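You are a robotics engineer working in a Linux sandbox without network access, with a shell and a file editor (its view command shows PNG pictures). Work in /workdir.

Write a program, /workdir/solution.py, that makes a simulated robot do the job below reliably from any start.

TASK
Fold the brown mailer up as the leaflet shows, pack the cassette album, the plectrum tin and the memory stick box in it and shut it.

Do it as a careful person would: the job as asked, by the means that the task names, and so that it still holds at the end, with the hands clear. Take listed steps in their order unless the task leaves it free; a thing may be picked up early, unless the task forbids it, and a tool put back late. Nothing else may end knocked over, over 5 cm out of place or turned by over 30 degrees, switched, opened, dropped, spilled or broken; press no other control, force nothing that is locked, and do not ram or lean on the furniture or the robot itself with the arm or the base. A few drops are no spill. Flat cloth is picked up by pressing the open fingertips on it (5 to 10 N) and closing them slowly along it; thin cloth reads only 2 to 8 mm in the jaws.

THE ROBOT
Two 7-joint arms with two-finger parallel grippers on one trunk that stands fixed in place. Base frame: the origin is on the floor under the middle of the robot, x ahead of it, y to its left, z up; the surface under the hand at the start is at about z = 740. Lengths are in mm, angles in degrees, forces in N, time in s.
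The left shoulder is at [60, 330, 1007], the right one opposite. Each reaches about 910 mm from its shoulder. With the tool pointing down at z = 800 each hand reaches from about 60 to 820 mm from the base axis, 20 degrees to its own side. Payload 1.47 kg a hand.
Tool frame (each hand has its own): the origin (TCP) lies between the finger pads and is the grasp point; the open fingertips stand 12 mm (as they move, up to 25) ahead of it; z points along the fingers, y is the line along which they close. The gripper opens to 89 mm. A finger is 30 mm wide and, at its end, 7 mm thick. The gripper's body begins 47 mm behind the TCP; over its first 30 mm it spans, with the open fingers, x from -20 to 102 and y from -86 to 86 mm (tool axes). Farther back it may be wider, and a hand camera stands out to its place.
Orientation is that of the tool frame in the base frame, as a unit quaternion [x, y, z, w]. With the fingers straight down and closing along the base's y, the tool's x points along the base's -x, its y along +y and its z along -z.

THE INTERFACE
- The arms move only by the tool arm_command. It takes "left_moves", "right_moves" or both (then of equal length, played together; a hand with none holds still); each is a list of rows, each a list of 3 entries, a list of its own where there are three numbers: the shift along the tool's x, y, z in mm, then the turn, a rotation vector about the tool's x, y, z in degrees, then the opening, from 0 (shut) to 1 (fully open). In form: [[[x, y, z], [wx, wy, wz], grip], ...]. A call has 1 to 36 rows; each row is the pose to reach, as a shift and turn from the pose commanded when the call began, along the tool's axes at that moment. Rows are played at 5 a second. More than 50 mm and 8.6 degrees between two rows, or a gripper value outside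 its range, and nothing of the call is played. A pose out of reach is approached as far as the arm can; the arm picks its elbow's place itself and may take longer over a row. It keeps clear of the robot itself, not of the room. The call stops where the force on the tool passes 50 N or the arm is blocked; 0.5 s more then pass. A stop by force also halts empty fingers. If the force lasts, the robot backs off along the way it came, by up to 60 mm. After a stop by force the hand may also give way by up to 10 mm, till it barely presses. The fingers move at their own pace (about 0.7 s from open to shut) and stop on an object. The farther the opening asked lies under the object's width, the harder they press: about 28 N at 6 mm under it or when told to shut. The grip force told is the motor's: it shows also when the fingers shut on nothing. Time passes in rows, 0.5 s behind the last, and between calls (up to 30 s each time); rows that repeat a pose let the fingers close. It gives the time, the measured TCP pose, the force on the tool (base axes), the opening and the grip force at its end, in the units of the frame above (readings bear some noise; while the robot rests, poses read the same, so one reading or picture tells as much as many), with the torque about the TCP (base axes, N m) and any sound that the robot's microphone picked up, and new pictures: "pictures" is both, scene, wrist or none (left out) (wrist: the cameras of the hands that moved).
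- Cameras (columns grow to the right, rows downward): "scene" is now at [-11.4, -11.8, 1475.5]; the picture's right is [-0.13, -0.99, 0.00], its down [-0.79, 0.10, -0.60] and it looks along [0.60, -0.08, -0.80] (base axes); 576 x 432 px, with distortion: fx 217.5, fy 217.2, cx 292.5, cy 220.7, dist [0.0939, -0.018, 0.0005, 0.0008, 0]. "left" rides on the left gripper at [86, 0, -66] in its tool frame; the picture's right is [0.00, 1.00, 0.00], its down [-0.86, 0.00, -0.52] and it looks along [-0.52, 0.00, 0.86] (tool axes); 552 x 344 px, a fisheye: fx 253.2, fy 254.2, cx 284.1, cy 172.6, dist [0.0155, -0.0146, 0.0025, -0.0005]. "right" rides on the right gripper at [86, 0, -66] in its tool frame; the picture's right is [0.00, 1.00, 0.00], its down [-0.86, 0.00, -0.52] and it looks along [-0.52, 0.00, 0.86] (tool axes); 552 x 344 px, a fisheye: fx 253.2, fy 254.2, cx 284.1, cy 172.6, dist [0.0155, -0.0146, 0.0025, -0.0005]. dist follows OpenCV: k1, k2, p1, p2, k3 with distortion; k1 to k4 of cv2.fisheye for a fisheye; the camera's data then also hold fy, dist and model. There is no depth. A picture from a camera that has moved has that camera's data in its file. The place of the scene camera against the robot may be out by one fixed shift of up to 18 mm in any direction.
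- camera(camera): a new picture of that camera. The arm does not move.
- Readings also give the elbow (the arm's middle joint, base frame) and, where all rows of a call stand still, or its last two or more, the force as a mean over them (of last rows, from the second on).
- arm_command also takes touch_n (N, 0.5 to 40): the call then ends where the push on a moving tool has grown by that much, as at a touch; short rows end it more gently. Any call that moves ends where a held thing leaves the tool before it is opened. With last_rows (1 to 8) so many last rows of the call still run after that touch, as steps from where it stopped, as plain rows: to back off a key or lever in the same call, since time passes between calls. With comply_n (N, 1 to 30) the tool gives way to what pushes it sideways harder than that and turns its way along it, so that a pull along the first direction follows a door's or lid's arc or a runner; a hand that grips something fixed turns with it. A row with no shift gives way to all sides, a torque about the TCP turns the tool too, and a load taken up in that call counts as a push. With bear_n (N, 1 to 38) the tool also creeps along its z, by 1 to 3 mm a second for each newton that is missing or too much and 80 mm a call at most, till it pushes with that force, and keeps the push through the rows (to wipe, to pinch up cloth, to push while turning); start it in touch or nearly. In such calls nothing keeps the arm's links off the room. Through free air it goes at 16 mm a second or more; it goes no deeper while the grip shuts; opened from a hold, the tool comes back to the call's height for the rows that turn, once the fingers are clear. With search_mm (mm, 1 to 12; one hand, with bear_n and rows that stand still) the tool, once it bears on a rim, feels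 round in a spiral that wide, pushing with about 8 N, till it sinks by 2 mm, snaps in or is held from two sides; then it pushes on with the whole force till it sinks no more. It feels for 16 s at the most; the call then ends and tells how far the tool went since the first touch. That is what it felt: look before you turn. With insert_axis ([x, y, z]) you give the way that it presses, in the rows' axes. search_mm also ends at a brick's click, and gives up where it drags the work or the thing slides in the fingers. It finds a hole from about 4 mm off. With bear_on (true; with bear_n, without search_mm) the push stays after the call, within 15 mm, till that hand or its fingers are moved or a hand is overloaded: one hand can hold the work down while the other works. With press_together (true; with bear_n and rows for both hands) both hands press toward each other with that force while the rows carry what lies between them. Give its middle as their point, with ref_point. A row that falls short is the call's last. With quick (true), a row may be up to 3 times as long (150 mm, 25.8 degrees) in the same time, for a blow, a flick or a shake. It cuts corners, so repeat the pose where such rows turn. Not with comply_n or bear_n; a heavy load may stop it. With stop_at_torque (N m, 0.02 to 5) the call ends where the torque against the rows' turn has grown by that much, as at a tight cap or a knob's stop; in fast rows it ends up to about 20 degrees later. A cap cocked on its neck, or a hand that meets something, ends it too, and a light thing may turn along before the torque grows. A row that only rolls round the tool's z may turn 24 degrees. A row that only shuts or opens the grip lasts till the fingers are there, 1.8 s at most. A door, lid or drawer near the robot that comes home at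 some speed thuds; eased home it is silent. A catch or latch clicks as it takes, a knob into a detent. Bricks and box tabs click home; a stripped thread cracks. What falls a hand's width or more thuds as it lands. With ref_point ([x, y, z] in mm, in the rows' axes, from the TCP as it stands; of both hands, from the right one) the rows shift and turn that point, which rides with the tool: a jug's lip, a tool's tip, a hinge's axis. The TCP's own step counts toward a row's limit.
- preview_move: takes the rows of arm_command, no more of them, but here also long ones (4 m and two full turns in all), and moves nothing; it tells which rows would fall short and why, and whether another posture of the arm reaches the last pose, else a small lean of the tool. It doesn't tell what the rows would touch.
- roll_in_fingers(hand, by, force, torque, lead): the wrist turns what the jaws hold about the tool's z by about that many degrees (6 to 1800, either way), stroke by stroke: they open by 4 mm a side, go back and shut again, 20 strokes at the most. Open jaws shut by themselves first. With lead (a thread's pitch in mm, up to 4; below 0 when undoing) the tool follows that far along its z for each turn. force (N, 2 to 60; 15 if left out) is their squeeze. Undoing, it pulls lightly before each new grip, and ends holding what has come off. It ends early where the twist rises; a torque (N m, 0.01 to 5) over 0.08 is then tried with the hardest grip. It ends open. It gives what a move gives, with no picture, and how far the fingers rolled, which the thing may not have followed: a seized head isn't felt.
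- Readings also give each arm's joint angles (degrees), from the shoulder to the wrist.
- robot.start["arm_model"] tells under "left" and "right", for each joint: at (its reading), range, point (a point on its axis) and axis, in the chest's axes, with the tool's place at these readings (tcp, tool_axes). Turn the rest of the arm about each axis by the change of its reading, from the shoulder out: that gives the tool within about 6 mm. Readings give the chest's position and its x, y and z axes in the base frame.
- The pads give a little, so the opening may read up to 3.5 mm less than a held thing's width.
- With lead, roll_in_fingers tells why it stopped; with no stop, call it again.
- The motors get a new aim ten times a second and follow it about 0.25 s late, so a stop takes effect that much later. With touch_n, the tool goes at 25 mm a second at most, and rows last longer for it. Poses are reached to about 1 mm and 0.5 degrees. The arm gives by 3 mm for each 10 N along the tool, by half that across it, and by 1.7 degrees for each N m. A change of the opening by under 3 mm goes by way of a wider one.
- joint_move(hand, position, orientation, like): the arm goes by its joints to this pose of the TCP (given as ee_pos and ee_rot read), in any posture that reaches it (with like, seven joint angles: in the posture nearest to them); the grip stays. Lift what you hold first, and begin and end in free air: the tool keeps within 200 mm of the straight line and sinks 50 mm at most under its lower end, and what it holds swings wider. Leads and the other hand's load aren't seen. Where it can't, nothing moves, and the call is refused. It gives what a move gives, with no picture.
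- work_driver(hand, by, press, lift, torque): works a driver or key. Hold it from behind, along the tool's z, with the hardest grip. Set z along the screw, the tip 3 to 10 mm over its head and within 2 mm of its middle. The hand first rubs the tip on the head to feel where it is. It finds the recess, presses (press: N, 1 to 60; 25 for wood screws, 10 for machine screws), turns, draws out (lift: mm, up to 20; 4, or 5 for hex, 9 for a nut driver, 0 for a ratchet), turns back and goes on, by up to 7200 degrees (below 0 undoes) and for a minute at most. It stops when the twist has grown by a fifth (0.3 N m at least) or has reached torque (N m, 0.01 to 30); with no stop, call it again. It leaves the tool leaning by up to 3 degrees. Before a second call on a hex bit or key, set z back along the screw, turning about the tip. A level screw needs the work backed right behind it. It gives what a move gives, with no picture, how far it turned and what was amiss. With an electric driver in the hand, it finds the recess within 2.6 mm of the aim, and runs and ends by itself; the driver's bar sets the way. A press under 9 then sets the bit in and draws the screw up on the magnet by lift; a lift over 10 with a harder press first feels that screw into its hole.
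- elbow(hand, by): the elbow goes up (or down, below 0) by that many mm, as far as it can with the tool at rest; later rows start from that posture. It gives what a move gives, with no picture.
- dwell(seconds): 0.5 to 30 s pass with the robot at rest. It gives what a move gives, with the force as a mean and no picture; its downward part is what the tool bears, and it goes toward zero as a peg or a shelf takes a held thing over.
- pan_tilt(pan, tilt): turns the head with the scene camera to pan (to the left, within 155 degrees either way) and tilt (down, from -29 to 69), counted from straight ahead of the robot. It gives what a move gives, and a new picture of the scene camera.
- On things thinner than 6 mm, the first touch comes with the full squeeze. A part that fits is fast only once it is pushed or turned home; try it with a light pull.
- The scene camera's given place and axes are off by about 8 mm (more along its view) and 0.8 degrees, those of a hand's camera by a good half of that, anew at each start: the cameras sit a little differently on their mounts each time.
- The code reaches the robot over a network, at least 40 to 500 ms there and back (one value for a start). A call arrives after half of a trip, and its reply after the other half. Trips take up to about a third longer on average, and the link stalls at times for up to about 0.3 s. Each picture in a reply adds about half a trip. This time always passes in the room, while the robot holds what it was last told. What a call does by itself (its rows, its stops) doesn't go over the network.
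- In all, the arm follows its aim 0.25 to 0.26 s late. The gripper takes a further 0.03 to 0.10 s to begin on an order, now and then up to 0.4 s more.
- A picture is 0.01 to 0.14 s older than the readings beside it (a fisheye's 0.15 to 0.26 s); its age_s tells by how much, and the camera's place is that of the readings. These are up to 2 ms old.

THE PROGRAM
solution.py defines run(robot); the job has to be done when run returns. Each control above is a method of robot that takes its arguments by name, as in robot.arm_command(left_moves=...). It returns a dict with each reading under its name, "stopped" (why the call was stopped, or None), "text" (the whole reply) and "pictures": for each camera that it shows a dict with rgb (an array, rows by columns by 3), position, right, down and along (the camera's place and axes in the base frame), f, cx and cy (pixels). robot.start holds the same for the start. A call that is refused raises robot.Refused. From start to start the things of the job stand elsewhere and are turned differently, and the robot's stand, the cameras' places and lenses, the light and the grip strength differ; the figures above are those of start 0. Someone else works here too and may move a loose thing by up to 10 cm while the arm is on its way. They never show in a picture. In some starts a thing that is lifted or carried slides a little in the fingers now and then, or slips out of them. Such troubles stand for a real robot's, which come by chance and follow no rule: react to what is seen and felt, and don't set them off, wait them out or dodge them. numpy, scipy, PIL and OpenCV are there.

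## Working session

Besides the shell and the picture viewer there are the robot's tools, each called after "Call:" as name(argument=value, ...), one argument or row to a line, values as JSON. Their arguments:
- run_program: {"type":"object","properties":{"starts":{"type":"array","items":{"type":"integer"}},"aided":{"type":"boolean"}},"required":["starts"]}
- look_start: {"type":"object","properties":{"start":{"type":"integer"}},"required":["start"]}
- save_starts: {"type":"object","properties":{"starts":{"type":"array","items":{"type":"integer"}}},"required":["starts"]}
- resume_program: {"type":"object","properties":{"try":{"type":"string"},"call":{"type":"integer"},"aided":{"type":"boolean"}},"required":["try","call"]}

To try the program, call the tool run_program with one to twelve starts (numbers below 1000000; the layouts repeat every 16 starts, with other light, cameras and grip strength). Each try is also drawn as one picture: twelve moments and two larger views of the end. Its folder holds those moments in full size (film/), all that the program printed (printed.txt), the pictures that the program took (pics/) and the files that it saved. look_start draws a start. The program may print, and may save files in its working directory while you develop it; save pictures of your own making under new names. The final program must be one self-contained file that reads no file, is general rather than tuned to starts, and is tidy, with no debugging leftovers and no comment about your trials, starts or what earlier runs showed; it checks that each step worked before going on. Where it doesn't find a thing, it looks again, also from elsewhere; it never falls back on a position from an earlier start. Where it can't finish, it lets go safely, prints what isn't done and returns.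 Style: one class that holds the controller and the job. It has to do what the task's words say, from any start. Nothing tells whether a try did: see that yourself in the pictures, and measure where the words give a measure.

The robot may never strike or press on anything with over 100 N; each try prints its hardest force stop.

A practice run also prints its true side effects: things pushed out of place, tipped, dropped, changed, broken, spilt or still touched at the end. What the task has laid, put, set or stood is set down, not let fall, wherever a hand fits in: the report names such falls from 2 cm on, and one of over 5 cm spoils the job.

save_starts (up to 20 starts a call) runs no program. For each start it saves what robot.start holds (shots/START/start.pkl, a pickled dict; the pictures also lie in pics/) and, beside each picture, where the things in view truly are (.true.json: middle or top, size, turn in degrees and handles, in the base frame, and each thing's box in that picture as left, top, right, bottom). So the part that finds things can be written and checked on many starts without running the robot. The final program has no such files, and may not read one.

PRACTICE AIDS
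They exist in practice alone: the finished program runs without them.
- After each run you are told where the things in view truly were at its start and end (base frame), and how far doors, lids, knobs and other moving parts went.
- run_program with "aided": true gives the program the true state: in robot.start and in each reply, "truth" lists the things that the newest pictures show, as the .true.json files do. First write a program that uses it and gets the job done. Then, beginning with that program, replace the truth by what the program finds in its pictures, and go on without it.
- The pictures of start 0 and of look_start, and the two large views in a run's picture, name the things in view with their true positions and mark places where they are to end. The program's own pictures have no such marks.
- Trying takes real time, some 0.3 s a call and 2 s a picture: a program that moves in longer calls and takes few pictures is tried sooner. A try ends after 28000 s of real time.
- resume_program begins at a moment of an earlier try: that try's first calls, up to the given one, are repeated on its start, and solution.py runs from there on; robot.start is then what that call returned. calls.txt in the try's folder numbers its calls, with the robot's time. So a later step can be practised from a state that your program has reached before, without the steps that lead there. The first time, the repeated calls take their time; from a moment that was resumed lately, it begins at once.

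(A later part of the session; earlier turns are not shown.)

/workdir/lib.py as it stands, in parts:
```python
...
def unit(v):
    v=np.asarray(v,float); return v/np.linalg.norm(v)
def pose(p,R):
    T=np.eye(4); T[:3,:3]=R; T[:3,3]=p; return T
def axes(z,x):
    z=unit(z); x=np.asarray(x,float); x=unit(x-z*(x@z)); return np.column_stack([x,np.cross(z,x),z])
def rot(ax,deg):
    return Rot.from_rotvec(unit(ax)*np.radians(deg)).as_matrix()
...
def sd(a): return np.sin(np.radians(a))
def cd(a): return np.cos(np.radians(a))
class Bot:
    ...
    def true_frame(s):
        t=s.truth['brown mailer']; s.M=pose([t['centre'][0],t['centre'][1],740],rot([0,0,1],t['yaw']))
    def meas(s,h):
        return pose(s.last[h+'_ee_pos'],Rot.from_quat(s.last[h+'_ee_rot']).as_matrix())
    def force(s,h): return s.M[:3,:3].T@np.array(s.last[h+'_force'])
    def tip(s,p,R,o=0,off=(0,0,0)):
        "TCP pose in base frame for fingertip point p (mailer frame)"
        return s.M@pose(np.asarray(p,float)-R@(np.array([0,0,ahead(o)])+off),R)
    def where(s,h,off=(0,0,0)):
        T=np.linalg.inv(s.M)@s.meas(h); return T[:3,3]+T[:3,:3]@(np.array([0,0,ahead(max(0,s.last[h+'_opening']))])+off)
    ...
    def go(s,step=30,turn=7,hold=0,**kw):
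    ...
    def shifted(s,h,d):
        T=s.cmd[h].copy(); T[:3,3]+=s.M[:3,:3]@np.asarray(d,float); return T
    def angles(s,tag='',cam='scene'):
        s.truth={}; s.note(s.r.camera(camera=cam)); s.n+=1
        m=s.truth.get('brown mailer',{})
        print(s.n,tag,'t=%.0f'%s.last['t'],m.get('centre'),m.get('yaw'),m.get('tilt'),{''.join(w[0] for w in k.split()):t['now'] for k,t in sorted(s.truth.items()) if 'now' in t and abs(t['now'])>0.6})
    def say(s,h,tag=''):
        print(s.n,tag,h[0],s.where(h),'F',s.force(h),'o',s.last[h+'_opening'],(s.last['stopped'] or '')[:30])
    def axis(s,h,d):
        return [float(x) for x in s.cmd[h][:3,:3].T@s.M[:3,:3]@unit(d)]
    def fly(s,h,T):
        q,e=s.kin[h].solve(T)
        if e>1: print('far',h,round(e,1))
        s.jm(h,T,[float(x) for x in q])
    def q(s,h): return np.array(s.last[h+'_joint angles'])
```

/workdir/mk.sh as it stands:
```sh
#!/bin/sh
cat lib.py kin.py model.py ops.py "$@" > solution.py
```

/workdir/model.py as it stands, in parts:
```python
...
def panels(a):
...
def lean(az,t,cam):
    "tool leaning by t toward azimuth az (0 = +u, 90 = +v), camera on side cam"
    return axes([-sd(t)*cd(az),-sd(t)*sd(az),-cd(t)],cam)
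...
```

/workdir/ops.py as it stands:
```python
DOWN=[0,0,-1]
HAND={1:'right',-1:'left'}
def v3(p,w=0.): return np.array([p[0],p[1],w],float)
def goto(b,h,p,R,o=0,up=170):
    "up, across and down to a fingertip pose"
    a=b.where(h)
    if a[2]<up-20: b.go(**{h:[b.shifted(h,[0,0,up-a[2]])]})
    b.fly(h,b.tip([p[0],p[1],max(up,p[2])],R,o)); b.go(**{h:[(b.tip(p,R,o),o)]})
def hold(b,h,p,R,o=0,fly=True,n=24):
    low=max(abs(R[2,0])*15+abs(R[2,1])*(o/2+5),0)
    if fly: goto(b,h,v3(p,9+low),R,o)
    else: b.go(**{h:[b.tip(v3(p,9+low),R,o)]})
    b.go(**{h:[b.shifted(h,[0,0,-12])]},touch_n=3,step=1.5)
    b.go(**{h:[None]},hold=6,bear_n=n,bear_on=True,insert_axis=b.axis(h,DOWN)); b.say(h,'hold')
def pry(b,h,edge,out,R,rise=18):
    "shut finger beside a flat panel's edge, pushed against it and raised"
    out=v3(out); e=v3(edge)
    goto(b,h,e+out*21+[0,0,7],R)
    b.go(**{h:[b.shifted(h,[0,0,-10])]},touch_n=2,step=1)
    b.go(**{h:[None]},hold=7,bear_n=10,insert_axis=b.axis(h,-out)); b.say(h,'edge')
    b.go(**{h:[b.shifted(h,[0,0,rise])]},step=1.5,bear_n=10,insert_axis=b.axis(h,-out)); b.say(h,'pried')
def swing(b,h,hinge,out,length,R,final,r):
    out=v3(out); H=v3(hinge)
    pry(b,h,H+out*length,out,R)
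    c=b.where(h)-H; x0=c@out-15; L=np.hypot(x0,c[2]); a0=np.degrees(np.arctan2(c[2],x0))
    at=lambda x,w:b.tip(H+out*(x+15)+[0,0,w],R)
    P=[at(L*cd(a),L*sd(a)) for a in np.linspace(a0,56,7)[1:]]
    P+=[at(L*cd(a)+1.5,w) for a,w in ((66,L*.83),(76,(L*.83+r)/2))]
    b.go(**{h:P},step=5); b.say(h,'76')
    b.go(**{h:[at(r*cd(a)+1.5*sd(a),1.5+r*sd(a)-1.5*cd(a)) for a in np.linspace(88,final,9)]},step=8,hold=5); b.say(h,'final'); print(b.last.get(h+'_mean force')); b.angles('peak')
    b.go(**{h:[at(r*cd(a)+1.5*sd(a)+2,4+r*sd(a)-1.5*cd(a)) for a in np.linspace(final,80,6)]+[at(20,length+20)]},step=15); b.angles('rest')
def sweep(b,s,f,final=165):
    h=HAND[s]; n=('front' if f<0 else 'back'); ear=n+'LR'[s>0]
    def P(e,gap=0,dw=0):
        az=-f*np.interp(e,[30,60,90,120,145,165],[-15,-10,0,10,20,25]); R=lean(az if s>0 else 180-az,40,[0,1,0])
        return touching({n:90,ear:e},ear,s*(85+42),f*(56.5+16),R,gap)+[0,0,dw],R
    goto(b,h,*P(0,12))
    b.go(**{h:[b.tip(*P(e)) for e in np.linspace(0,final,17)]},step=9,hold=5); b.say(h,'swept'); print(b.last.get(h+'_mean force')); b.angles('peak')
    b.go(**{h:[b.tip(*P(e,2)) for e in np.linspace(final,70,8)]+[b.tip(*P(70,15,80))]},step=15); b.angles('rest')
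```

View /workdir/runs/020_start1/film.png

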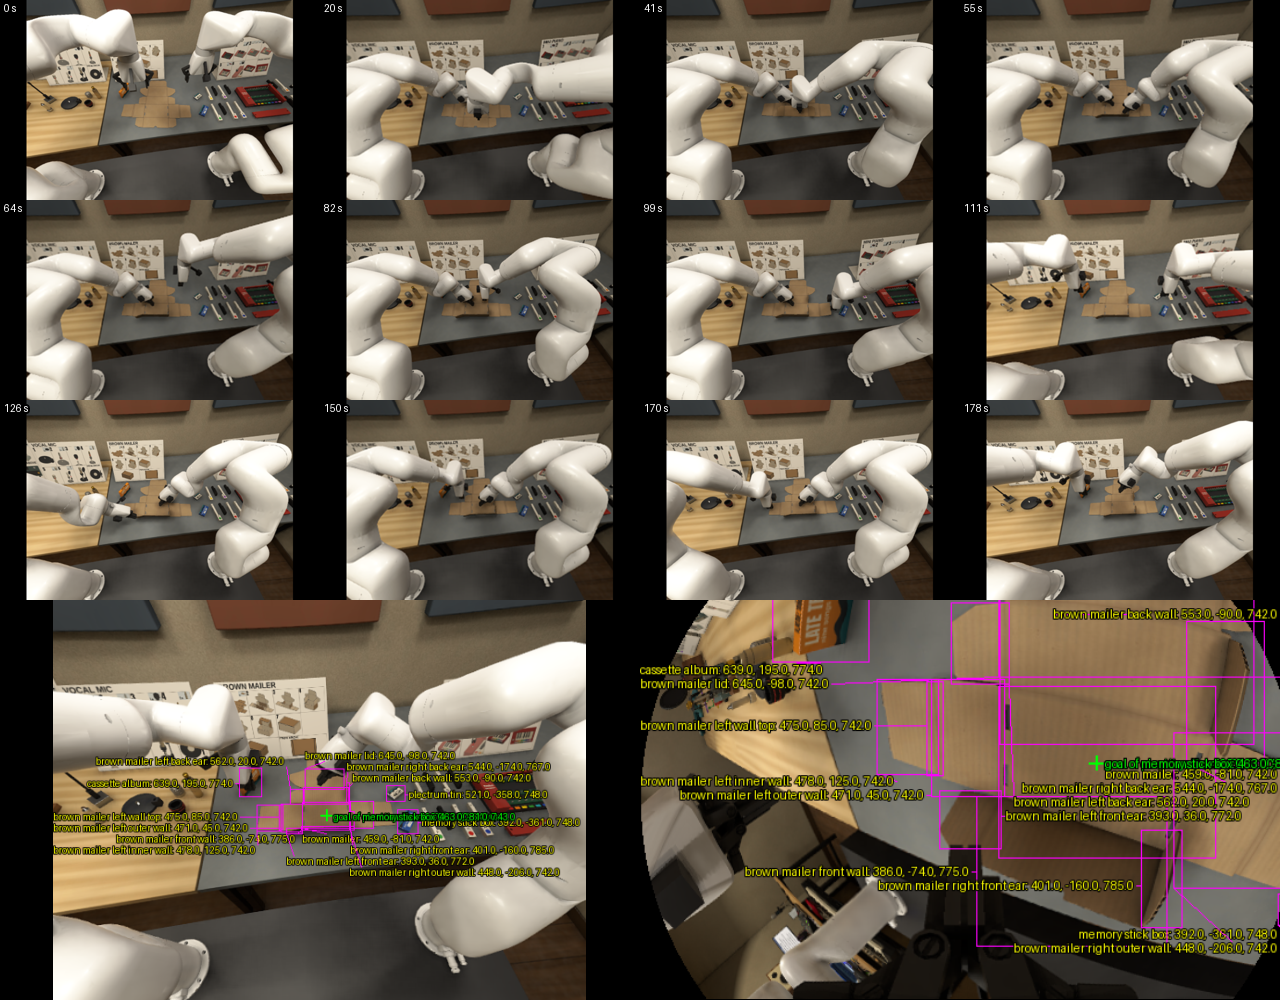

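```bash
cd /workdir; cat > e7.py <<'E'
def run(robot):
    b=Bot(robot); b.angles('start'); b.M=pose([442,-30,740],rot([0,0,1],-99))
    b.go(left=[b.shifted('left',[0,0,40])])
    RL=lean(215,40,[-0.5,0.8,0])
    b.go(left=[b.tip([-10,20,40],RL)]); hold(b,'left',(-10,20),RL,fly=False)
    RW=lean(90,15,[0,1,0]); wa=90
    p=np.array([76,168,14.])
    b.go(right=[(b.tip([p[0],p[1],110],RW,50),50),(b.tip(p,RW,0),50)]); b.go(right=[(None,0)],hold=2); b.say('right','pinch'); b.angles('pinch')
    T0=np.linalg.inv(b.M)@b.cmd['right']
    def at(B,L): return b.M@panels({'back':B,'lid':L})['lid'][0]@T0
    prev=(0,0)
    for B,L in ((10,0),(25,0),(45,0),(45,-5),(45,-12),(45,-25),(70,-50),(90,-70)):
        b.go(right=[at(prev[0]+(B-prev[0])*f,prev[1]+(L-prev[1])*f) for f in (0.25,0.5,0.75,1)],step=5,hold=12); prev=(B,L)
        F=np.array(b.last['right_mean force'])@b.M[:3,:3]; Q=np.array(b.last['right_wrist_torque'])@b.M[:3,:3]; P=(np.linalg.inv(b.M)@b.meas('right'))[:3,3]
        b.angles(str(prev)); Bt=b.truth['back wall']['now']
        print('   F',F,'Q',Q*100,'tau back,lid',[round(-(Q[0]+np.cross(P-h,F)[0]/1000),3) for h in ([0,56.5,1.5],[0,56.5+75*cd(Bt),1.5+75*sd(Bt)])])
        if abs(b.truth['lid']['now']-L)>25: break
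    b.go(right=[(None,50)],hold=3); b.go(right=[b.shifted('right',[0,0,100])]); b.angles('end')
E
./mk.sh e7.py
```

```text
(no output)
```

Call:
resume_program(
  try="017_start1",
  call=18,
  aided=true,
)

```text
start 1: the program ran to its end; ended at 104 s after 28 calls; force stops 1, the hardest at 50 N; side effects: order box is still touched; picture: runs/021_start1/film.png
truly, at the start (base frame, mm): brown mailer middle [440.0, -29.0, 741.0], turned -99.0 degrees; cassette album middle [639.0, 195.0, 774.0], turned -32.0 degrees; brown mailer inside top [444.0, -30.0, 743.0], turned -99.0 degrees; plectrum tin middle [521.0, -358.0, 748.0], turned 122.0 degrees; memory stick box middle [392.0, -361.0, 748.0], turned 141.0 degrees; brown mailer right inner wall middle [408.0, -234.0, 741.0], turned to 0.0 degrees (shut 90.0, open 0.0); brown mailer right wall top middle [414.0, -194.0, 741.0], turned to 0.0 degrees (shut 90.0, open 0.0); brown mailer right outer wall middle [421.0, -154.0, 741.0], turned to -0.0 degrees (shut 90.0, open 0.0); brown mailer right back ear middle [515.0, -153.0, 741.0], turned to 0.0 degrees (shut 90.0, open 0.0); brown mailer left front ear middle [365.0, 94.0, 741.0], turned to -0.0 degrees (shut 90.0, open 0.0); brown mailer right front ear middle [332.0, -124.0, 741.0], turned to -0.0 degrees (shut 90.0, open 0.0); brown mailer left outer wall middle [459.0, 95.0, 741.0], turned to -0.0 degrees (shut 90.0, open 0.0); brown mailer front wall middle [347.0, -15.0, 741.0], turned to -0.0 degrees (shut 90.0, open 0.0); brown mailer left wall top middle [466.0, 135.0, 741.0], turned to 0.0 degrees (shut 90.0, open 0.0); green-dot piano key middle [370.0, -441.0, 748.0], turned -88.0 degrees; brown mailer right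 lid wing middle [608.0, -162.0, 741.0], turned to 0.0 degrees (shut 90.0, open 0.0)
truly, at the end (base frame, mm): brown mailer middle [443.0, -31.0, 741.0], turned -99.0 degrees; cassette album middle [639.0, 195.0, 774.0], turned -32.0 degrees; brown mailer inside top [447.0, -32.0, 743.0], turned -99.0 degrees; plectrum tin middle [521.0, -358.0, 748.0], turned 122.0 degrees; memory stick box middle [392.0, -361.0, 748.0], turned 141.0 degrees; brown mailer back wall middle [529.0, -44.0, 764.0], turned to 36.1 degrees (shut 90.0, open 0.0); brown mailer left outer wall middle [462.0, 93.0, 742.0], turned to 0.1 degrees (shut 90.0, open 0.0); brown mailer front wall middle [350.0, -17.0, 742.0], turned to 0.1 degrees (shut 90.0, open 0.0); brown mailer left back ear middle [544.0, 65.0, 762.0], turned to -1.0 degrees (shut 90.0, open 0.0); brown mailer left front ear middle [368.0, 92.0, 742.0], turned to 0.0 degrees (shut 90.0, open 0.0); brown mailer left wall top middle [468.0, 134.0, 742.0], turned to -0.0 degrees (shut 90.0, open 0.0); brown mailer right outer wall middle [424.0, -156.0, 742.0], turned to 0.0 degrees (shut 90.0, open 0.0); brown mailer right back ear middle [511.0, -153.0, 763.0], turned to 0.1 degrees (shut 90.0, open 0.0); brown mailer lid middle [613.0, -57.0, 786.0], turned to -35.8 degrees (shut 90.0, open 0.0); brown mailer right front ear middle [335.0, -126.0, 742.0], turned to 0.0 degrees (shut 90.0, open 0.0); brown mailer right lid wing middle [601.0, -133.0, 814.0], turned to 91.0 degrees (shut 90.0, open 0.0)
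truly, parts that move: brown mailer right inner wall turns from 90 (shut) to 0 (open) degrees: 0 at the start, 0 to 0 on the way, 0 at the end; brown mailer right wall top turns from 90 (shut) to 0 (open) degrees: 0 at the start, 0 to 0 on the way, 0 at the end; brown mailer right outer wall turns from 90 (shut) to 0 (open) degrees: -0 at the start, -0 to -0 on the way, 0 at the end; brown mailer right back ear turns from 90 (shut) to 0 (open) degrees: 0 at the start, 0 to 0.2 on the way, 0.1 at the end; brown mailer left front ear turns from 90 (shut) to 0 (open) degrees: -0 at the start, -0 to 0.1 on the way, 0 at the end; brown mailer right front ear turns from 90 (shut) to 0 (open) degrees: -0 at the start, -0 to -0 on the way, 0 at the end; brown mailer left outer wall turns from 90 (shut) to 0 (open) degrees: -0 at the start, -0 to 0.1 on the way, 0.1 at the end; brown mailer front wall turns from 90 (shut) to 0 (open) degrees: -0 at the start, -0 to 0.1 on the way, 0.1 at the end
1 start t=45 [442.0, -30.0, 742.0] -99.0 0 {'rlw': 97.5}
STOP 4 stopped in row 1 (left hand): the force on the tool passed its limit at 50 N (the readings are from after the stop); the commanded pose is now the measured one
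6 hold l [-8.5 17.1  4.9] F [-4.2 -8.1 24.1] o 0.0 
8 pinch r [ 77.7 167.2  13.4] F [-1.4  0.2  0.4] o 3.3 
9 pinch t=60 [442.0, -31.0, 741.0] -99.0 0 {'rlw': 89.9}
11 (10, 0) t=65 [442.0, -31.0, 741.0] -99.0 0 {'bw': 10.1, 'rlw': 90.1}
   F [ 1.3  0.7 -2.6] Q [11.8 -4.2  1. ] tau back,lid [np.float64(0.203), np.float64(0.003)]
13 (25, 0) t=70 [442.0, -31.0, 741.0] -99.0 0 {'bw': 25.0, 'rlw': 90.2}
   F [ 2.   1.5 -2.7] Q [12.6 -9.1  5. ] tau back,lid [np.float64(0.244), np.float64(0.013)]
15 (45, 0) t=76 [442.0, -31.0, 741.0] -99.0 0 {'bw': 45.1, 'rlw': 90.6}
   F [ 2.2  1.  -3.1] Q [  6.7 -10.1  -3. ] tau back,lid [np.float64(0.222), np.float64(0.005)]
17 (45, -5) t=80 [443.0, -31.0, 741.0] -99.0 0 {'bw': 44.9, 'l': -4.2, 'rlw': 90.5}
   F [ 3.2  1.4 -3.3] Q [ 15.  -17.9   6. ] tau back,lid [np.float64(0.213), np.float64(-0.037)]
19 (45, -12) t=84 [443.0, -31.0, 741.0] -99.0 0 {'bw': 44.8, 'l': -10.6, 'rlw': 90.7}
   F [ 2.8  2.1 -3. ] Q [ 29.1 -17.7   9. ] tau back,lid [np.float64(0.135), np.float64(-0.132)]
21 (45, -25) t=88 [443.0, -31.0, 741.0] -99.0 0 {'bw': 44.7, 'l': -23.3, 'rlw': 90.4}
   F [ 1.5  3.3 -3.8] Q [ 40.3 -11.8  16. ] tau back,lid [np.float64(0.237), np.float64(-0.138)]
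23 (70, -50) t=93 [443.0, -31.0, 741.0] -99.0 0 {'bw': 69.3, 'l': -47.8, 'rlw': 90.4}
   F [ 2.3  4.3 -2.5] Q [ 37.5 -13.3  13. ] tau back,lid [np.float64(0.267), np.float64(-0.099)]
25 (90, -70) t=98 [443.0, -31.0, 741.0] -99.0 0 {'bw': 88.0, 'lbe': -8.1, 'l': -66.3, 'rlw': 90.5}
   F [ 3.2  5.6 -1.3] Q [ 44.2 -17.3  17. ] tau back,lid [np.float64(0.284), np.float64(-0.136)]
28 end t=103 [443.0, -31.0, 741.0] -99.0 0 {'bw': 36.1, 'lbe': -1.0, 'l': -35.8, 'rlw': 91.0}
```

```bash
cd /workdir; python - <<'E'
s=open('ops.py').read()
a=s.index('def swing'); z=s.index('def sweep')
s=s[:a]+'''def swing(b,h,hinge,out,L,R,final,press=0):
    out=v3(out); H=v3(hinge)
    pry(b,h,H+out*L,out,R,rise=12)
    at=lambda x,w:b.tip(H+out*(x+15)+[0,0,w],R)
    c=b.where(h)-H; x0=c@out-15; a0=np.degrees(np.arcsin(c[2]/L))
    b.go(**{h:[at(x0+L*(cd(a)-cd(a0)),L*sd(a)) for a in np.linspace(a0,52,8)[1:]]},step=3.5,bear_n=7,insert_axis=b.axis(h,-out)); b.say(h,'bite1')
    d=0.24*L; r=L-d*0.85
    b.go(**{h:[b.shifted(h,out*(L*0.4+8)),at(L+6,L*0.4-d)]},step=15); b.angles('rest1')
    P=[at(L*cd(a)+1.5*sd(a)-1,max(L*0.4-d,L*sd(a)+1.5-d*(1-a/600))) for a in np.linspace(20,85,9)]
    b.go(**{h:P},step=8); b.say(h,'85')
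    push=lambda a,g=0:at(r*cd(a)+(1.5+g)*sd(a),1.5+r*sd(a)-(1.5+g)*cd(a))
    b.go(**{h:[push(a) for a in np.linspace(95,final,8)]},step=8,hold=5); b.say(h,'final'); print(b.last.get(h+'_mean force')); b.angles('peak')
    for n in press or ():
        b.go(**{h:[None]},hold=8,bear_n=n,bear_on=True,insert_axis=b.axis(h,-out*0+[0,0,-1]+out*0.35)); b.say(h,'press'); b.angles('press')
    b.go(**{h:[push(a,3) for a in np.linspace(final,75,6)]+[at(35,L+20)]},step=15); b.angles('rest')
'''+s[z:]
open('ops.py','w').write(s)
E
cat > e10.py <<'E'
def run(robot):
    b=Bot(robot); b.true_frame()
    b.go(left=[(None,0)],right=[(None,0)])
    s=1; h=HAND[s]; g=HAND[-s]
    b.fly(h,b.tip([100,-100,200],axes(DOWN,[0,1,0])))
    hold(b,g,(-s*25,42),lean(90+s*75,35,[0,1,0]))
    swing(b,h,(28,-56.5),(0,-1),75,axes(DOWN,[0,1,0]),145,press=(14,22,30))
E
./mk.sh e10.py
```

```text
(no output)
```

Call:
run_program(
  starts=[1,7,12],
  aided=true,
)

```text
start 1: the program ran to its end; ended at 54 s after 25 calls; force stops 0; side effects: order box is still touched; order box back is still touched; picture: runs/022_start1/film.png
truly, at the start (base frame, mm): brown mailer middle [440.0, -29.0, 741.0], turned -99.0 degrees; cassette album middle [639.0, 195.0, 774.0], turned -32.0 degrees; brown mailer inside top [444.0, -30.0, 743.0], turned -99.0 degrees; plectrum tin middle [521.0, -358.0, 748.0], turned 122.0 degrees; memory stick box middle [392.0, -361.0, 748.0], turned 141.0 degrees; brown mailer right inner wall middle [408.0, -234.0, 741.0], turned to 0.0 degrees (shut 90.0, open 0.0); brown mailer right wall top middle [414.0, -194.0, 741.0], turned to 0.0 degrees (shut 90.0, open 0.0); brown mailer right outer wall middle [421.0, -154.0, 741.0], turned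 to -0.0 degrees (shut 90.0, open 0.0); brown mailer right back ear middle [515.0, -153.0, 741.0], turned to 0.0 degrees (shut 90.0, open 0.0); brown mailer left front ear middle [365.0, 94.0, 741.0], turned to -0.0 degrees (shut 90.0, open 0.0); brown mailer right front ear middle [332.0, -124.0, 741.0], turned to -0.0 degrees (shut 90.0, open 0.0); brown mailer left outer wall middle [459.0, 95.0, 741.0], turned to -0.0 degrees (shut 90.0, open 0.0); brown mailer front wall middle [347.0, -15.0, 741.0], turned to -0.0 degrees (shut 90.0, open 0.0); brown mailer left wall top middle [466.0, 135.0, 741.0], turned to 0.0 degrees (shut 90.0, open 0.0); green-dot piano key middle [370.0, -441.0, 748.0], turned -88.0 degrees; brown mailer right lid wing middle [608.0, -162.0, 741.0], turned to 0.0 degrees (shut 90.0, open 0.0)
truly, at the end (base frame, mm): brown mailer middle [448.0, -32.0, 742.0], turned -98.0 degrees; cassette album middle [639.0, 195.0, 774.0], turned -32.0 degrees; brown mailer inside top [452.0, -33.0, 743.0], turned -98.0 degrees; plectrum tin middle [521.0, -358.0, 748.0], turned 122.0 degrees; memory stick box middle [392.0, -361.0, 748.0], turned 141.0 degrees; brown mailer back wall middle [541.0, -45.0, 741.0], turned to 0.1 degrees (shut 90.0, open 0.0); brown mailer left back ear middle [555.0, 64.0, 742.0], turned to 0.1 degrees (shut 90.0, open 0.0); brown mailer left outer wall middle [466.0, 93.0, 742.0], turned to 0.4 degrees (shut 90.0, open 0.0); brown mailer front wall middle [355.0, -19.0, 742.0], turned to 0.0 degrees (shut 90.0, open 0.0); brown mailer right front ear middle [341.0, -128.0, 742.0], turned to 0.0 degrees (shut 90.0, open 0.0); brown mailer left wall top middle [472.0, 133.0, 742.0], turned to -0.0 degrees (shut 90.0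, open 0.0); brown mailer lid middle [633.0, -58.0, 742.0], turned to -0.0 degrees (shut 90.0, open 0.0); brown mailer left front ear middle [372.0, 90.0, 742.0], turned to 0.0 degrees (shut 90.0, open 0.0); brown mailer left lid wing middle [647.0, 46.0, 742.0], turned to 0.0 degrees (shut 90.0, open 0.0); brown mailer right back ear middle [524.0, -154.0, 742.0], turned to 0.0 degrees (shut 90.0, open 0.0); brown mailer right outer wall middle [431.0, -157.0, 742.0], turned to 0.1 degrees (shut 90.0, open 0.0)
truly, parts that move: brown mailer right inner wall turns from 90 (shut) to 0 (open) degrees: 0 at the start, 0 to 0 on the way, 0 at the end; brown mailer right wall top turns from 90 (shut) to 0 (open) degrees: 0 at the start, 0 to 0 on the way, -0 at the end; brown mailer right outer wall turns from 90 (shut) to 0 (open) degrees: -0 at the start, -0 to 0.2 on the way, 0.1 at the end; brown mailer right back ear turns from 90 (shut) to 0 (open) degrees: 0 at the start, 0 to 0 on the way, 0 at the end; brown mailer left front ear turns from 90 (shut) to 0 (open) degrees: -0 at the start, -0.1 to -0 on the way, 0 at the end; brown mailer right front ear turns from 90 (shut) to 0 (open) degrees: -0 at the start, -0.1 to -0 on the way, 0 at the end; brown mailer left outer wall turns from 90 (shut) to 0 (open) degrees: -0 at the start, -0 to 0.4 on the way, 0.4 at the end; brown mailer front wall turns from 90 (shut) to 0 (open) degrees: -0 at the start, -0.1 to 2.7 on the way, 0 at the end
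6 hold l [-24.7  43.2   4.9] F [ -4.7 -10.   24. ] o 0.2 
10 edge r [  29.8 -139.9    0.2] F [ 2.2 -9.2  3. ] o 0.0 
11 pried r [  31.4 -137.     9.3] F [ 3.4 -8.6  0.3] o 0.0 
12 bite1 r [ 26.7 -84.2  62.9] F [-0.7  0.2  0.5] o 0.0 
14 rest1 t=34 [448.0, -32.0, 742.0] -98.0 0 {}
15 85 r [ 28.  -78.9  61.2] F [ 0.6 -0.3 -0.2] o 0.0 
16 final r [ 27.7 -23.6  36.8] F [-0.4 -0.2 -0.2] o 0.0 
[-0.07, 0.01, -0.15]
17 peak t=42 [448.0, -32.0, 742.0] -98.0 0 {}
18 press r [ 28.  -35.5   2.7] F [ 5.7 -1.2 16.5] o 0.0 
19 press t=45 [448.0, -32.0, 741.0] -98.0 0 {}
20 press r [ 27.8 -35.5   2.6] F [ 8.   0.4 23. ] o 0.0 
21 press t=48 [448.0, -32.0, 741.0] -98.0 0 {}
22 press r [ 27.7 -35.5   2.5] F [12.1 -1.4 32.8] o 0.0 
23 press t=50 [448.0, -32.0, 741.0] -98.0 0 {}
25 rest t=54 [448.0, -32.0, 742.0] -98.0 0 {}

start 7: the program ran to its end; ended at 51 s after 25 calls; force stops 0; side effects: order box is still touched; order box back is still touched; picture: runs/022_start7/film.png
truly, at the start (base frame, mm): brown mailer middle [555.0, 129.0, 741.0], turned -108.0 degrees; cassette album middle [668.0, 421.0, 774.0], turned -12.0 degrees; brown mailer inside top [559.0, 127.0, 743.0], turned -108.0 degrees; plectrum tin middle [683.0, -122.0, 748.0], turned -76.0 degrees; memory stick box middle [424.0, -164.0, 748.0], turned 37.0 degrees; brown mailer right inner wall middle [491.0, -68.0, 741.0], turned to 0.0 degrees (shut 90.0, open 0.0); brown mailer right wall top middle [504.0, -30.0, 741.0], turned to 0.0 degrees (shut 90.0, open 0.0); brown mailer right outer wall middle [516.0, 9.0, 741.0], turned to -0.0 degrees (shut 90.0, open 0.0); green-dot piano key middle [469.0, -291.0, 748.0], turned -88.0 degrees; brown mailer right front ear middle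 [433.0, 52.0, 741.0], turned to -0.0 degrees (shut 90.0, open 0.0); brown mailer right back ear middle [609.0, -5.0, 741.0], turned to 0.0 degrees (shut 90.0, open 0.0); black piano key middle [490.0, -342.0, 753.0], turned -89.0 degrees; brown mailer front wall middle [466.0, 158.0, 741.0], turned to -0.0 degrees (shut 90.0, open 0.0); brown mailer left front ear middle [502.0, 262.0, 741.0], turned to -0.0 degrees (shut 90.0, open 0.0); yellow-dot piano key middle [639.0, -298.0, 748.0], turned -90.0 degrees; brown mailer right lid wing middle [700.0, -29.0, 741.0], turned to 0.0 degrees (shut 90.0, open 0.0)
truly, at the end (base frame, mm): brown mailer middle [563.0, 127.0, 742.0], turned -108.0 degrees; cassette album middle [668.0, 421.0, 774.0], turned -12.0 degrees; brown mailer inside top [567.0, 126.0, 743.0], turned -108.0 degrees; plectrum tin middle [683.0, -122.0, 748.0], turned -76.0 degrees; memory stick box middle [424.0, -164.0, 748.0], turned 37.0 degrees; brown mailer back wall middle [653.0, 98.0, 741.0], turned to 0.1 degrees (shut 90.0, open 0.0); brown mailer left back ear middle [685.0, 204.0, 742.0], turned to 0.1 degrees (shut 90.0, open 0.0); brown mailer left outer wall middle [601.0, 247.0, 742.0], turned to 0.6 degrees (shut 90.0, open 0.0); brown mailer front wall middle [474.0, 156.0, 742.0], turned to 0.1 degrees (shut 90.0, open 0.0); brown mailer right front ear middle [441.0, 50.0, 742.0], turned to 0.0 degrees (shut 90.0, open 0.0); brown mailer left wall top middle [614.0, 286.0, 742.0], turned to -0.0 degrees (shut 90.0, open 0.0); brown mailer lid middle [740.0, 70.0, 742.0], turned to 0.0 degrees (shut 90.0, open 0.0); brown mailer left front ear middle [508.0, 260.0, 742.0], turned to 0.0 degrees (shut 90.0, open 0.0); brown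 mailer left lid wing middle [772.0, 170.0, 742.0], turned to 0.0 degrees (shut 90.0, open 0.0); brown mailer right back ear middle [617.0, -6.0, 742.0], turned to 0.0 degrees (shut 90.0, open 0.0); brown mailer right outer wall middle [524.0, 7.0, 742.0], turned to 0.1 degrees (shut 90.0, open 0.0)
truly, parts that move: brown mailer right inner wall turns from 90 (shut) to 0 (open) degrees: 0 at the start, 0 to 0 on the way, 0 at the end; brown mailer right wall top turns from 90 (shut) to 0 (open) degrees: 0 at the start, 0 to 0 on the way, -0 at the end; brown mailer right outer wall turns from 90 (shut) to 0 (open) degrees: -0 at the start, -0 to 0.2 on the way, 0.1 at the end; brown mailer right front ear turns from 90 (shut) to 0 (open) degrees: -0 at the start, -0 to -0 on the way, 0 at the end; brown mailer right back ear turns from 90 (shut) to 0 (open) degrees: 0 at the start, 0 to 0 on the way, 0 at the end; brown mailer front wall turns from 90 (shut) to 0 (open) degrees: -0 at the start, -0.1 to 2.6 on the way, 0.1 at the end; brown mailer left front ear turns from 90 (shut) to 0 (open) degrees: -0 at the start, -0 to -0 on the way, 0 at the end; brown mailer right lid wing turns from 90 (shut) to 0 (open) degrees: 0 at the start, 0 to 0 on the way, 0 at the end
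6 hold l [-24.5  44.1   4.9] F [ 1.  -8.7 24.4] o 0.1 
10 edge r [  27.  -140.5    0.1] F [ 1.9 -8.   3. ] o 0.1 
11 pried r [  28.6 -137.9    9.1] F [ 2.3 -9.3 -0.7] o 0.1 
12 bite1 r [ 27.6 -84.1  62.4] F [0.3 0.2 0.2] o 0.1 
14 rest1 t=32 [563.0, 127.0, 742.0] -108.0 0 {}
15 85 r [ 27.2 -79.9  60.3] F [-0.8  1.1  0.1] o 0.1 
16 final r [ 28.6 -22.5  37.4] F [ 0.5 -1.   1.1] o 0.1 
[-0.04, -0.05, -0.09]
17 peak t=40 [563.0, 127.0, 742.0] -108.0 0 {}
18 press r [ 28.2 -34.6   2.7] F [ 6.3  0.9 13.8] o 0.1 
19 press t=42 [563.0, 127.0, 741.0] -108.0 0 {}
20 press r [ 28.  -34.6   2.6] F [11.5  0.3 22.7] o 0.1 
21 press t=44 [563.0, 127.0, 741.0] -108.0 0 {}
22 press r [ 27.9 -34.6   2.5] F [13.9 -0.2 31.7] o 0.1 
23 press t=47 [563.0, 127.0, 741.0] -108.0 0 {}
25 rest t=51 [563.0, 127.0, 742.0] -108.0 0 {}

start 12: the program ran to its end; ended at 55 s after 25 calls; force stops 0; side effects: order box is still touched; order box back is still touched; picture: runs/022_start12/film.png
truly, at the start (base frame, mm): brown mailer middle [332.0, 104.0, 741.0], turned -117.0 degrees; cassette album middle [564.0, 294.0, 774.0], turned -25.0 degrees; brown mailer inside top [336.0, 102.0, 743.0], turned -117.0 degrees; plectrum tin middle [643.0, -117.0, 748.0], turned -170.0 degrees; memory stick box middle [540.0, -175.0, 748.0], turned 179.0 degrees; yellow-dot piano key middle [489.0, -348.0, 748.0], turned -90.0 degrees; black piano key middle [510.0, -403.0, 753.0], turned -92.0 degrees; purple-dot piano key middle [489.0, -451.0, 748.0], turned -88.0 degrees; black piano key middle [510.0, -507.0, 753.0], turned -91.0 degrees; black piano key middle [340.0, -392.0, 753.0], turned -89.0 degrees; brown mailer left inner wall middle [425.0, 289.0, 741.0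], turned to 0.0 degrees (shut 90.0, open 0.0); brown mailer left wall top middle [407.0, 253.0, 741.0], turned to 0.0 degrees (shut 90.0, open 0.0); green-dot piano key middle [319.0, -341.0, 748.0], turned -88.0 degrees; brown mailer left outer wall middle [389.0, 216.0, 741.0], turned to -0.0 degrees (shut 90.0, open 0.0); brown mailer left back ear middle [464.0, 161.0, 741.0], turned to 0.0 degrees (shut 90.0, open 0.0); red-dot piano key middle [319.0, -447.0, 748.0], turned -92.0 degrees
truly, at the end (base frame, mm): brown mailer middle [337.0, 101.0, 742.0], turned -116.0 degrees; cassette album middle [564.0, 294.0, 774.0], turned -25.0 degrees; brown mailer inside top [340.0, 100.0, 743.0], turned -116.0 degrees; plectrum tin middle [643.0, -117.0, 748.0], turned -170.0 degrees; memory stick box middle [540.0, -175.0, 748.0], turned 179.0 degrees; brown mailer back wall middle [421.0, 60.0, 741.0], turned to 0.1 degrees (shut 90.0, open 0.0); brown mailer left back ear middle [468.0, 159.0, 742.0], turned to 0.1 degrees (shut 90.0, open 0.0); brown mailer left outer wall middle [392.0, 214.0, 742.0], turned to 0.3 degrees (shut 90.0, open 0.0); brown mailer front wall middle [253.0, 143.0, 743.0], turned to 1.9 degrees (shut 90.0, open 0.0); brown mailer right front ear middle [205.0, 44.0, 743.0], turned to -0.1 degrees (shut 90.0, open 0.0); brown mailer left wall top middle [410.0, 251.0, 742.0], turned to -0.0 degrees (shut 90.0, open 0.0); brown mailer lid middle [504.0, 19.0, 742.0], turned to 0.1 degrees (shut 90.0, open 0.0); brown mailer left front ear middle [302.0, 241.0, 743.0], turned to 0.1 degrees (shut 90.0, open 0.0); brown mailer left lid wing middle [550.0, 113.0, 742.0], turned to 0.0 degrees (shut 90.0, open 0.0); brown mailer right back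 ear middle [371.0, -38.0, 742.0], turned to 0.0 degrees (shut 90.0, open 0.0); brown mailer right outer wall middle [281.0, -12.0, 742.0], turned to 0.1 degrees (shut 90.0, open 0.0)
truly, parts that move: brown mailer left inner wall turns from 90 (shut) to 0 (open) degrees: 0 at the start, 0 to 0 on the way, -0 at the end; brown mailer left wall top turns from 90 (shut) to 0 (open) degrees: 0 at the start, 0 to 0 on the way, -0 at the end; brown mailer left outer wall turns from 90 (shut) to 0 (open) degrees: -0 at the start, -0 to 0.3 on the way, 0.3 at the end; brown mailer left back ear turns from 90 (shut) to 0 (open) degrees: 0 at the start, 0 to 0.1 on the way, 0.1 at the end; brown mailer right front ear turns from 90 (shut) to 0 (open) degrees: -0 at the start, -0.1 to -0 on the way, -0.1 at the end; brown mailer front wall turns from 90 (shut) to 0 (open) degrees: -0 at the start, -0 to 1.9 on the way, 1.9 at the end; brown mailer right outer wall turns from 90 (shut) to 0 (open) degrees: -0 at the start, -0 to 0.1 on the way, 0.1 at the end; brown mailer right wall top turns from 90 (shut) to 0 (open) degrees: 0 at the start, 0 to 0 on the way, -0 at the end
6 hold l [-25.   41.5   5.3] F [-2.3 -9.7 24.5] o 0.0 
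10 edge r [  28.5 -151.5   -2.9] F [-0.1 -9.9 -1.1] o 0.0 
11 pried r [  29.4 -141.     8.5] F [ 2.  -7.3  0.1] o 0.0 
12 bite1 r [ 27.4 -98.   60. ] F [ 0.3  0.4 -0.3] o 0.0 
14 rest1 t=35 [336.0, 101.0, 742.0] -116.0 0 {'fw': 1.9}
15 85 r [ 27.8 -77.6  60.5] F [-0.2  0.4 -0.5] o 0.0 
16 final r [ 27.7 -22.8  37.2] F [ 0.4 -0.5  0.1] o 0.0 
[0.07, 0.29, -0.03]
17 peak t=43 [336.0, 101.0, 742.0] -116.0 0 {'fw': 1.9}
18 press r [ 27.4 -34.1   2.7] F [ 7.2  3.3 15.7] o 0.0 
19 press t=46 [336.0, 101.0, 741.0] -116.0 0 {'fw': 1.9}
20 press r [ 27.2 -34.1   2.6] F [10.   4.3 22.6] o 0.0 
21 press t=49 [336.0, 101.0, 741.0] -116.0 0 {'fw': 1.9}
22 press r [ 27.  -34.2   2.6] F [13.8  6.5 29.5] o 0.0 
23 press t=52 [337.0, 101.0, 741.0] -116.0 0 {'fw': 1.9}
25 rest t=55 [337.0, 101.0, 742.0] -116.0 0 {'fw': 1.9}
```

```bash
cd /workdir; cat > e11.py <<'E'
def run(robot):
    b=Bot(robot); b.true_frame()
    b.go(left=[(None,40)],right=[(None,0)])
    h='right'; g='left'; R=axes(DOWN,[0,1,0]); out=v3((0,-1))
    b.fly(h,b.tip([28,-150,200],R))
    RH=lean(180,25,[-1,0,0])
    hold(b,g,(-28,70),RH,o=40); b.angles('held')
    F=b.force(g)
    b.go(left=[b.shifted(g,[F[0]*0.15,F[1]*0.15,0])],hold=5,bear_n=24,bear_on=True,insert_axis=b.axis(g,DOWN)); b.say(g,'eased')
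    goto(b,h,[28,-131.5-21,7],R)
    b.go(right=[b.shifted(h,[0,0,-10])],touch_n=2,step=1); b.say(h,'table')
    b.go(right=[None],hold=7,bear_n=10,insert_axis=b.axis(h,-out)); b.say(h,'edge'); b.say(g); b.angles('edge')
    for k in range(4):
        b.go(right=[b.shifted(h,[0,0,4.5])],step=1.5,bear_n=10,insert_axis=b.axis(h,-out)); b.say(h,'up'); b.say(g); b.angles('up')
E
./mk.sh e11.py
```

```text
(no output)
```

Call:
run_program(
  starts=[1],
  aided=true,
)

```text
start 1: the program ran to its end; ended at 35 s after 21 calls; force stops 0; side effects: order box is still touched; order box front is still touched; order box back is still touched; picture: runs/023_start1/film.png
truly, at the start (base frame, mm): brown mailer middle [440.0, -29.0, 741.0], turned -99.0 degrees; cassette album middle [639.0, 195.0, 774.0], turned -32.0 degrees; brown mailer inside top [444.0, -30.0, 743.0], turned -99.0 degrees; plectrum tin middle [521.0, -358.0, 748.0], turned 122.0 degrees; memory stick box middle [392.0, -361.0, 748.0], turned 141.0 degrees; brown mailer right inner wall middle [408.0, -234.0, 741.0], turned to 0.0 degrees (shut 90.0, open 0.0); brown mailer right wall top middle [414.0, -194.0, 741.0], turned to 0.0 degrees (shut 90.0, open 0.0); brown mailer right outer wall middle [421.0, -154.0, 741.0], turned to -0.0 degrees (shut 90.0, open 0.0); brown mailer right back ear middle [515.0, -153.0, 741.0], turned to 0.0 degrees (shut 90.0, open 0.0); brown mailer left front ear middle [365.0, 94.0, 741.0], turned to -0.0 degrees (shut 90.0, open 0.0); brown mailer right front ear middle [332.0, -124.0, 741.0], turned to -0.0 degrees (shut 90.0, open 0.0); brown mailer left outer wall middle [459.0, 95.0, 741.0], turned to -0.0 degrees (shut 90.0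, open 0.0); brown mailer front wall middle [347.0, -15.0, 741.0], turned to -0.0 degrees (shut 90.0, open 0.0); brown mailer left wall top middle [466.0, 135.0, 741.0], turned to 0.0 degrees (shut 90.0, open 0.0); green-dot piano key middle [370.0, -441.0, 748.0], turned -88.0 degrees; brown mailer right lid wing middle [608.0, -162.0, 741.0], turned to 0.0 degrees (shut 90.0, open 0.0)
truly, at the end (base frame, mm): brown mailer middle [449.0, -32.0, 743.0], turned -98.0 degrees; cassette album middle [639.0, 195.0, 774.0], turned -32.0 degrees; brown mailer inside top [453.0, -33.0, 745.0], turned -98.0 degrees; plectrum tin middle [521.0, -358.0, 748.0], turned 122.0 degrees; memory stick box middle [392.0, -361.0, 748.0], turned 141.0 degrees; brown mailer back wall middle [542.0, -45.0, 741.0], turned to 2.0 degrees (shut 90.0, open 0.0); brown mailer front wall middle [356.0, -20.0, 751.0], turned to 6.6 degrees (shut 90.0, open 0.0); brown mailer left back ear middle [555.0, 65.0, 742.0], turned to 0.1 degrees (shut 90.0, open 0.0); brown mailer right front ear middle [343.0, -129.0, 751.0], turned to 0.0 degrees (shut 90.0, open 0.0); brown mailer left outer wall middle [465.0, 93.0, 744.0], turned to 0.2 degrees (shut 90.0, open 0.0); brown mailer lid middle [633.0, -57.0, 742.0], turned to 0.0 degrees (shut 90.0, open 0.0); brown mailer left lid wing middle [647.0, 47.0, 742.0], turned to 0.1 degrees (shut 90.0, open 0.0); brown mailer left wall top middle [471.0, 133.0, 744.0], turned to -0.0 degrees (shut 90.0, open 0.0); brown mailer left front ear middle [372.0, 89.0, 751.0], turned to 0.0 degrees (shut 90.0, open 0.0); brown mailer right back ear middle [526.0, -154.0, 742.0], turned to 0.0 degrees (shut 90.0, open 0.0); brown mailer right outer wall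 middle [432.0, -157.0, 743.0], turned to 0.1 degrees (shut 90.0, open 0.0)
truly, parts that move: brown mailer right inner wall turns from 90 (shut) to 0 (open) degrees: 0 at the start, 0 to 0 on the way, 0 at the end; brown mailer right wall top turns from 90 (shut) to 0 (open) degrees: 0 at the start, 0 to 0 on the way, 0 at the end; brown mailer right outer wall turns from 90 (shut) to 0 (open) degrees: -0 at the start, -0 to 0.1 on the way, 0.1 at the end; brown mailer right back ear turns from 90 (shut) to 0 (open) degrees: 0 at the start, 0 to 0 on the way, 0 at the end; brown mailer left front ear turns from 90 (shut) to 0 (open) degrees: -0 at the start, -0 to -0 on the way, 0 at the end; brown mailer right front ear turns from 90 (shut) to 0 (open) degrees: -0 at the start, -0 to -0 on the way, 0 at the end; brown mailer left outer wall turns from 90 (shut) to 0 (open) degrees: -0 at the start, -0 to 0.2 on the way, 0.2 at the end; brown mailer front wall turns from 90 (shut) to 0 (open) degrees: -0 at the start, -0 to 6.6 on the way, 6.6 at the end
6 hold l [-28.2  71.8   8.9] F [-4.7 -8.3 24.6] o 42.0 
7 held t=18 [440.0, -30.0, 741.0] -99.0 0 {}
8 eased l [-28.1  71.8   8.9] F [-1.6 -6.5 22.4] o 41.5 
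11 table r [  28.6 -152.5    0. ] F [0. 0. 0.] o 0.0 stopped in row 9 (right hand):
12 edge r [  29.4 -142.1    0. ] F [ 2.9 -8.3  3.8] o 0.0 
12  l [-27.9  73.9   8.6] F [-3.1 -2.5 23.2] o 41.5 
13 edge t=28 [444.0, -31.0, 741.0] -98.0 0 {}
14 up r [  30.6 -139.7    2.3] F [ 0.4 -6.6 -1.4] o 0.0 
14  l [-28.   75.2   8.6] F [-0.9 -1.5 23.8] o 41.5 
15 up t=30 [446.0, -31.0, 742.0] -98.0 0 {'fw': 1.7}
16 up r [  30.9 -138.2    6.7] F [ 2.1 -8.  -0.1] o 0.0 
16  l [-28.   75.8   8.7] F [-1.6 -0.7 22.4] o 41.5 
17 up t=31 [447.0, -32.0, 742.0] -98.0 0 {'fw': 4.2}
18 up r [  31.2 -137.4   11.4] F [ 1.3 -7.6 -0.4] o 0.0 
18  l [-27.6  75.9   8.5] F [-2.1 -1.7 24.4] o 41.9 
19 up t=33 [448.0, -32.0, 743.0] -98.0 1 {'bw': 1.2, 'fw': 5.6}
20 up r [  31.7 -135.9   14.7] F [ 2.  -9.4  0.1] o 0.0 
20  l [-27.8  76.7   8.7] F [-1.8 -0.5 23. ] o 41.9 
21 up t=35 [449.0, -32.0, 743.0] -98.0 2 {'bw': 2.0, 'fw': 6.6}
```

```bash
cd /workdir; cat > e12.py <<'E'
import pickle
def run(robot):
    b=Bot(robot); b.true_frame(); log=[]
    b.go(left=[(None,0)],right=[(None,0)])
    for g,p,R in (('left',(-15,35),lean(170,25,[0,1,0])),('right',(60,190),axes(DOWN,[1,0,0])),('right',(150,-20),lean(0,15,[0,1,0]))):
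        goto(b,g,v3(p,10),R); b.go(**{g:[b.shifted(g,[0,0,-12])]},touch_n=3,step=1.5)
        T0=b.cmd[g].copy(); r=b.kin[g].shoulder-T0[:3,3]; r[2]=0; r=unit(r); t=np.cross([0,0,1],r)
        for dz,dr,dt in ((3,1.5,0),(6,3,0),(9,5,0),(9,7,0),(9,7,1.5),(9,7,-1.5),(9,5,0)):
            T=T0.copy(); T[:3,3]+=r*dr+t*dt-[0,0,dz]
            b.go(**{g:[T]},step=2,hold=6); F=np.array(b.last[g+'_mean force']); m=b.meas(g)
            A=np.array([r,t,[0,0,1]]); print(g[0],dz,dr,dt,'moved',A@(m[:3,3]-T0[:3,3]),'F',A@F,'rot',A@Rot.from_matrix(m[:3,:3]@T[:3,:3].T).as_rotvec(degrees=True))
            log.append((g,b.q(g),m[:3,3]-T[:3,3],F,b.last[g+'_wrist_torque']))
        robot.dwell(seconds=6); b.go(**{('left' if g=='right' else 'right'):[None]},hold=3); print('later',A@np.array(b.last[g+'_force']))
        b.go(**{g:[T0,b.shifted(g,[0,0,150])]}); b.angles()
    pickle.dump(log,open('comp.pkl','wb'))
E
./mk.sh e12.py
```

```text
(no output)
```

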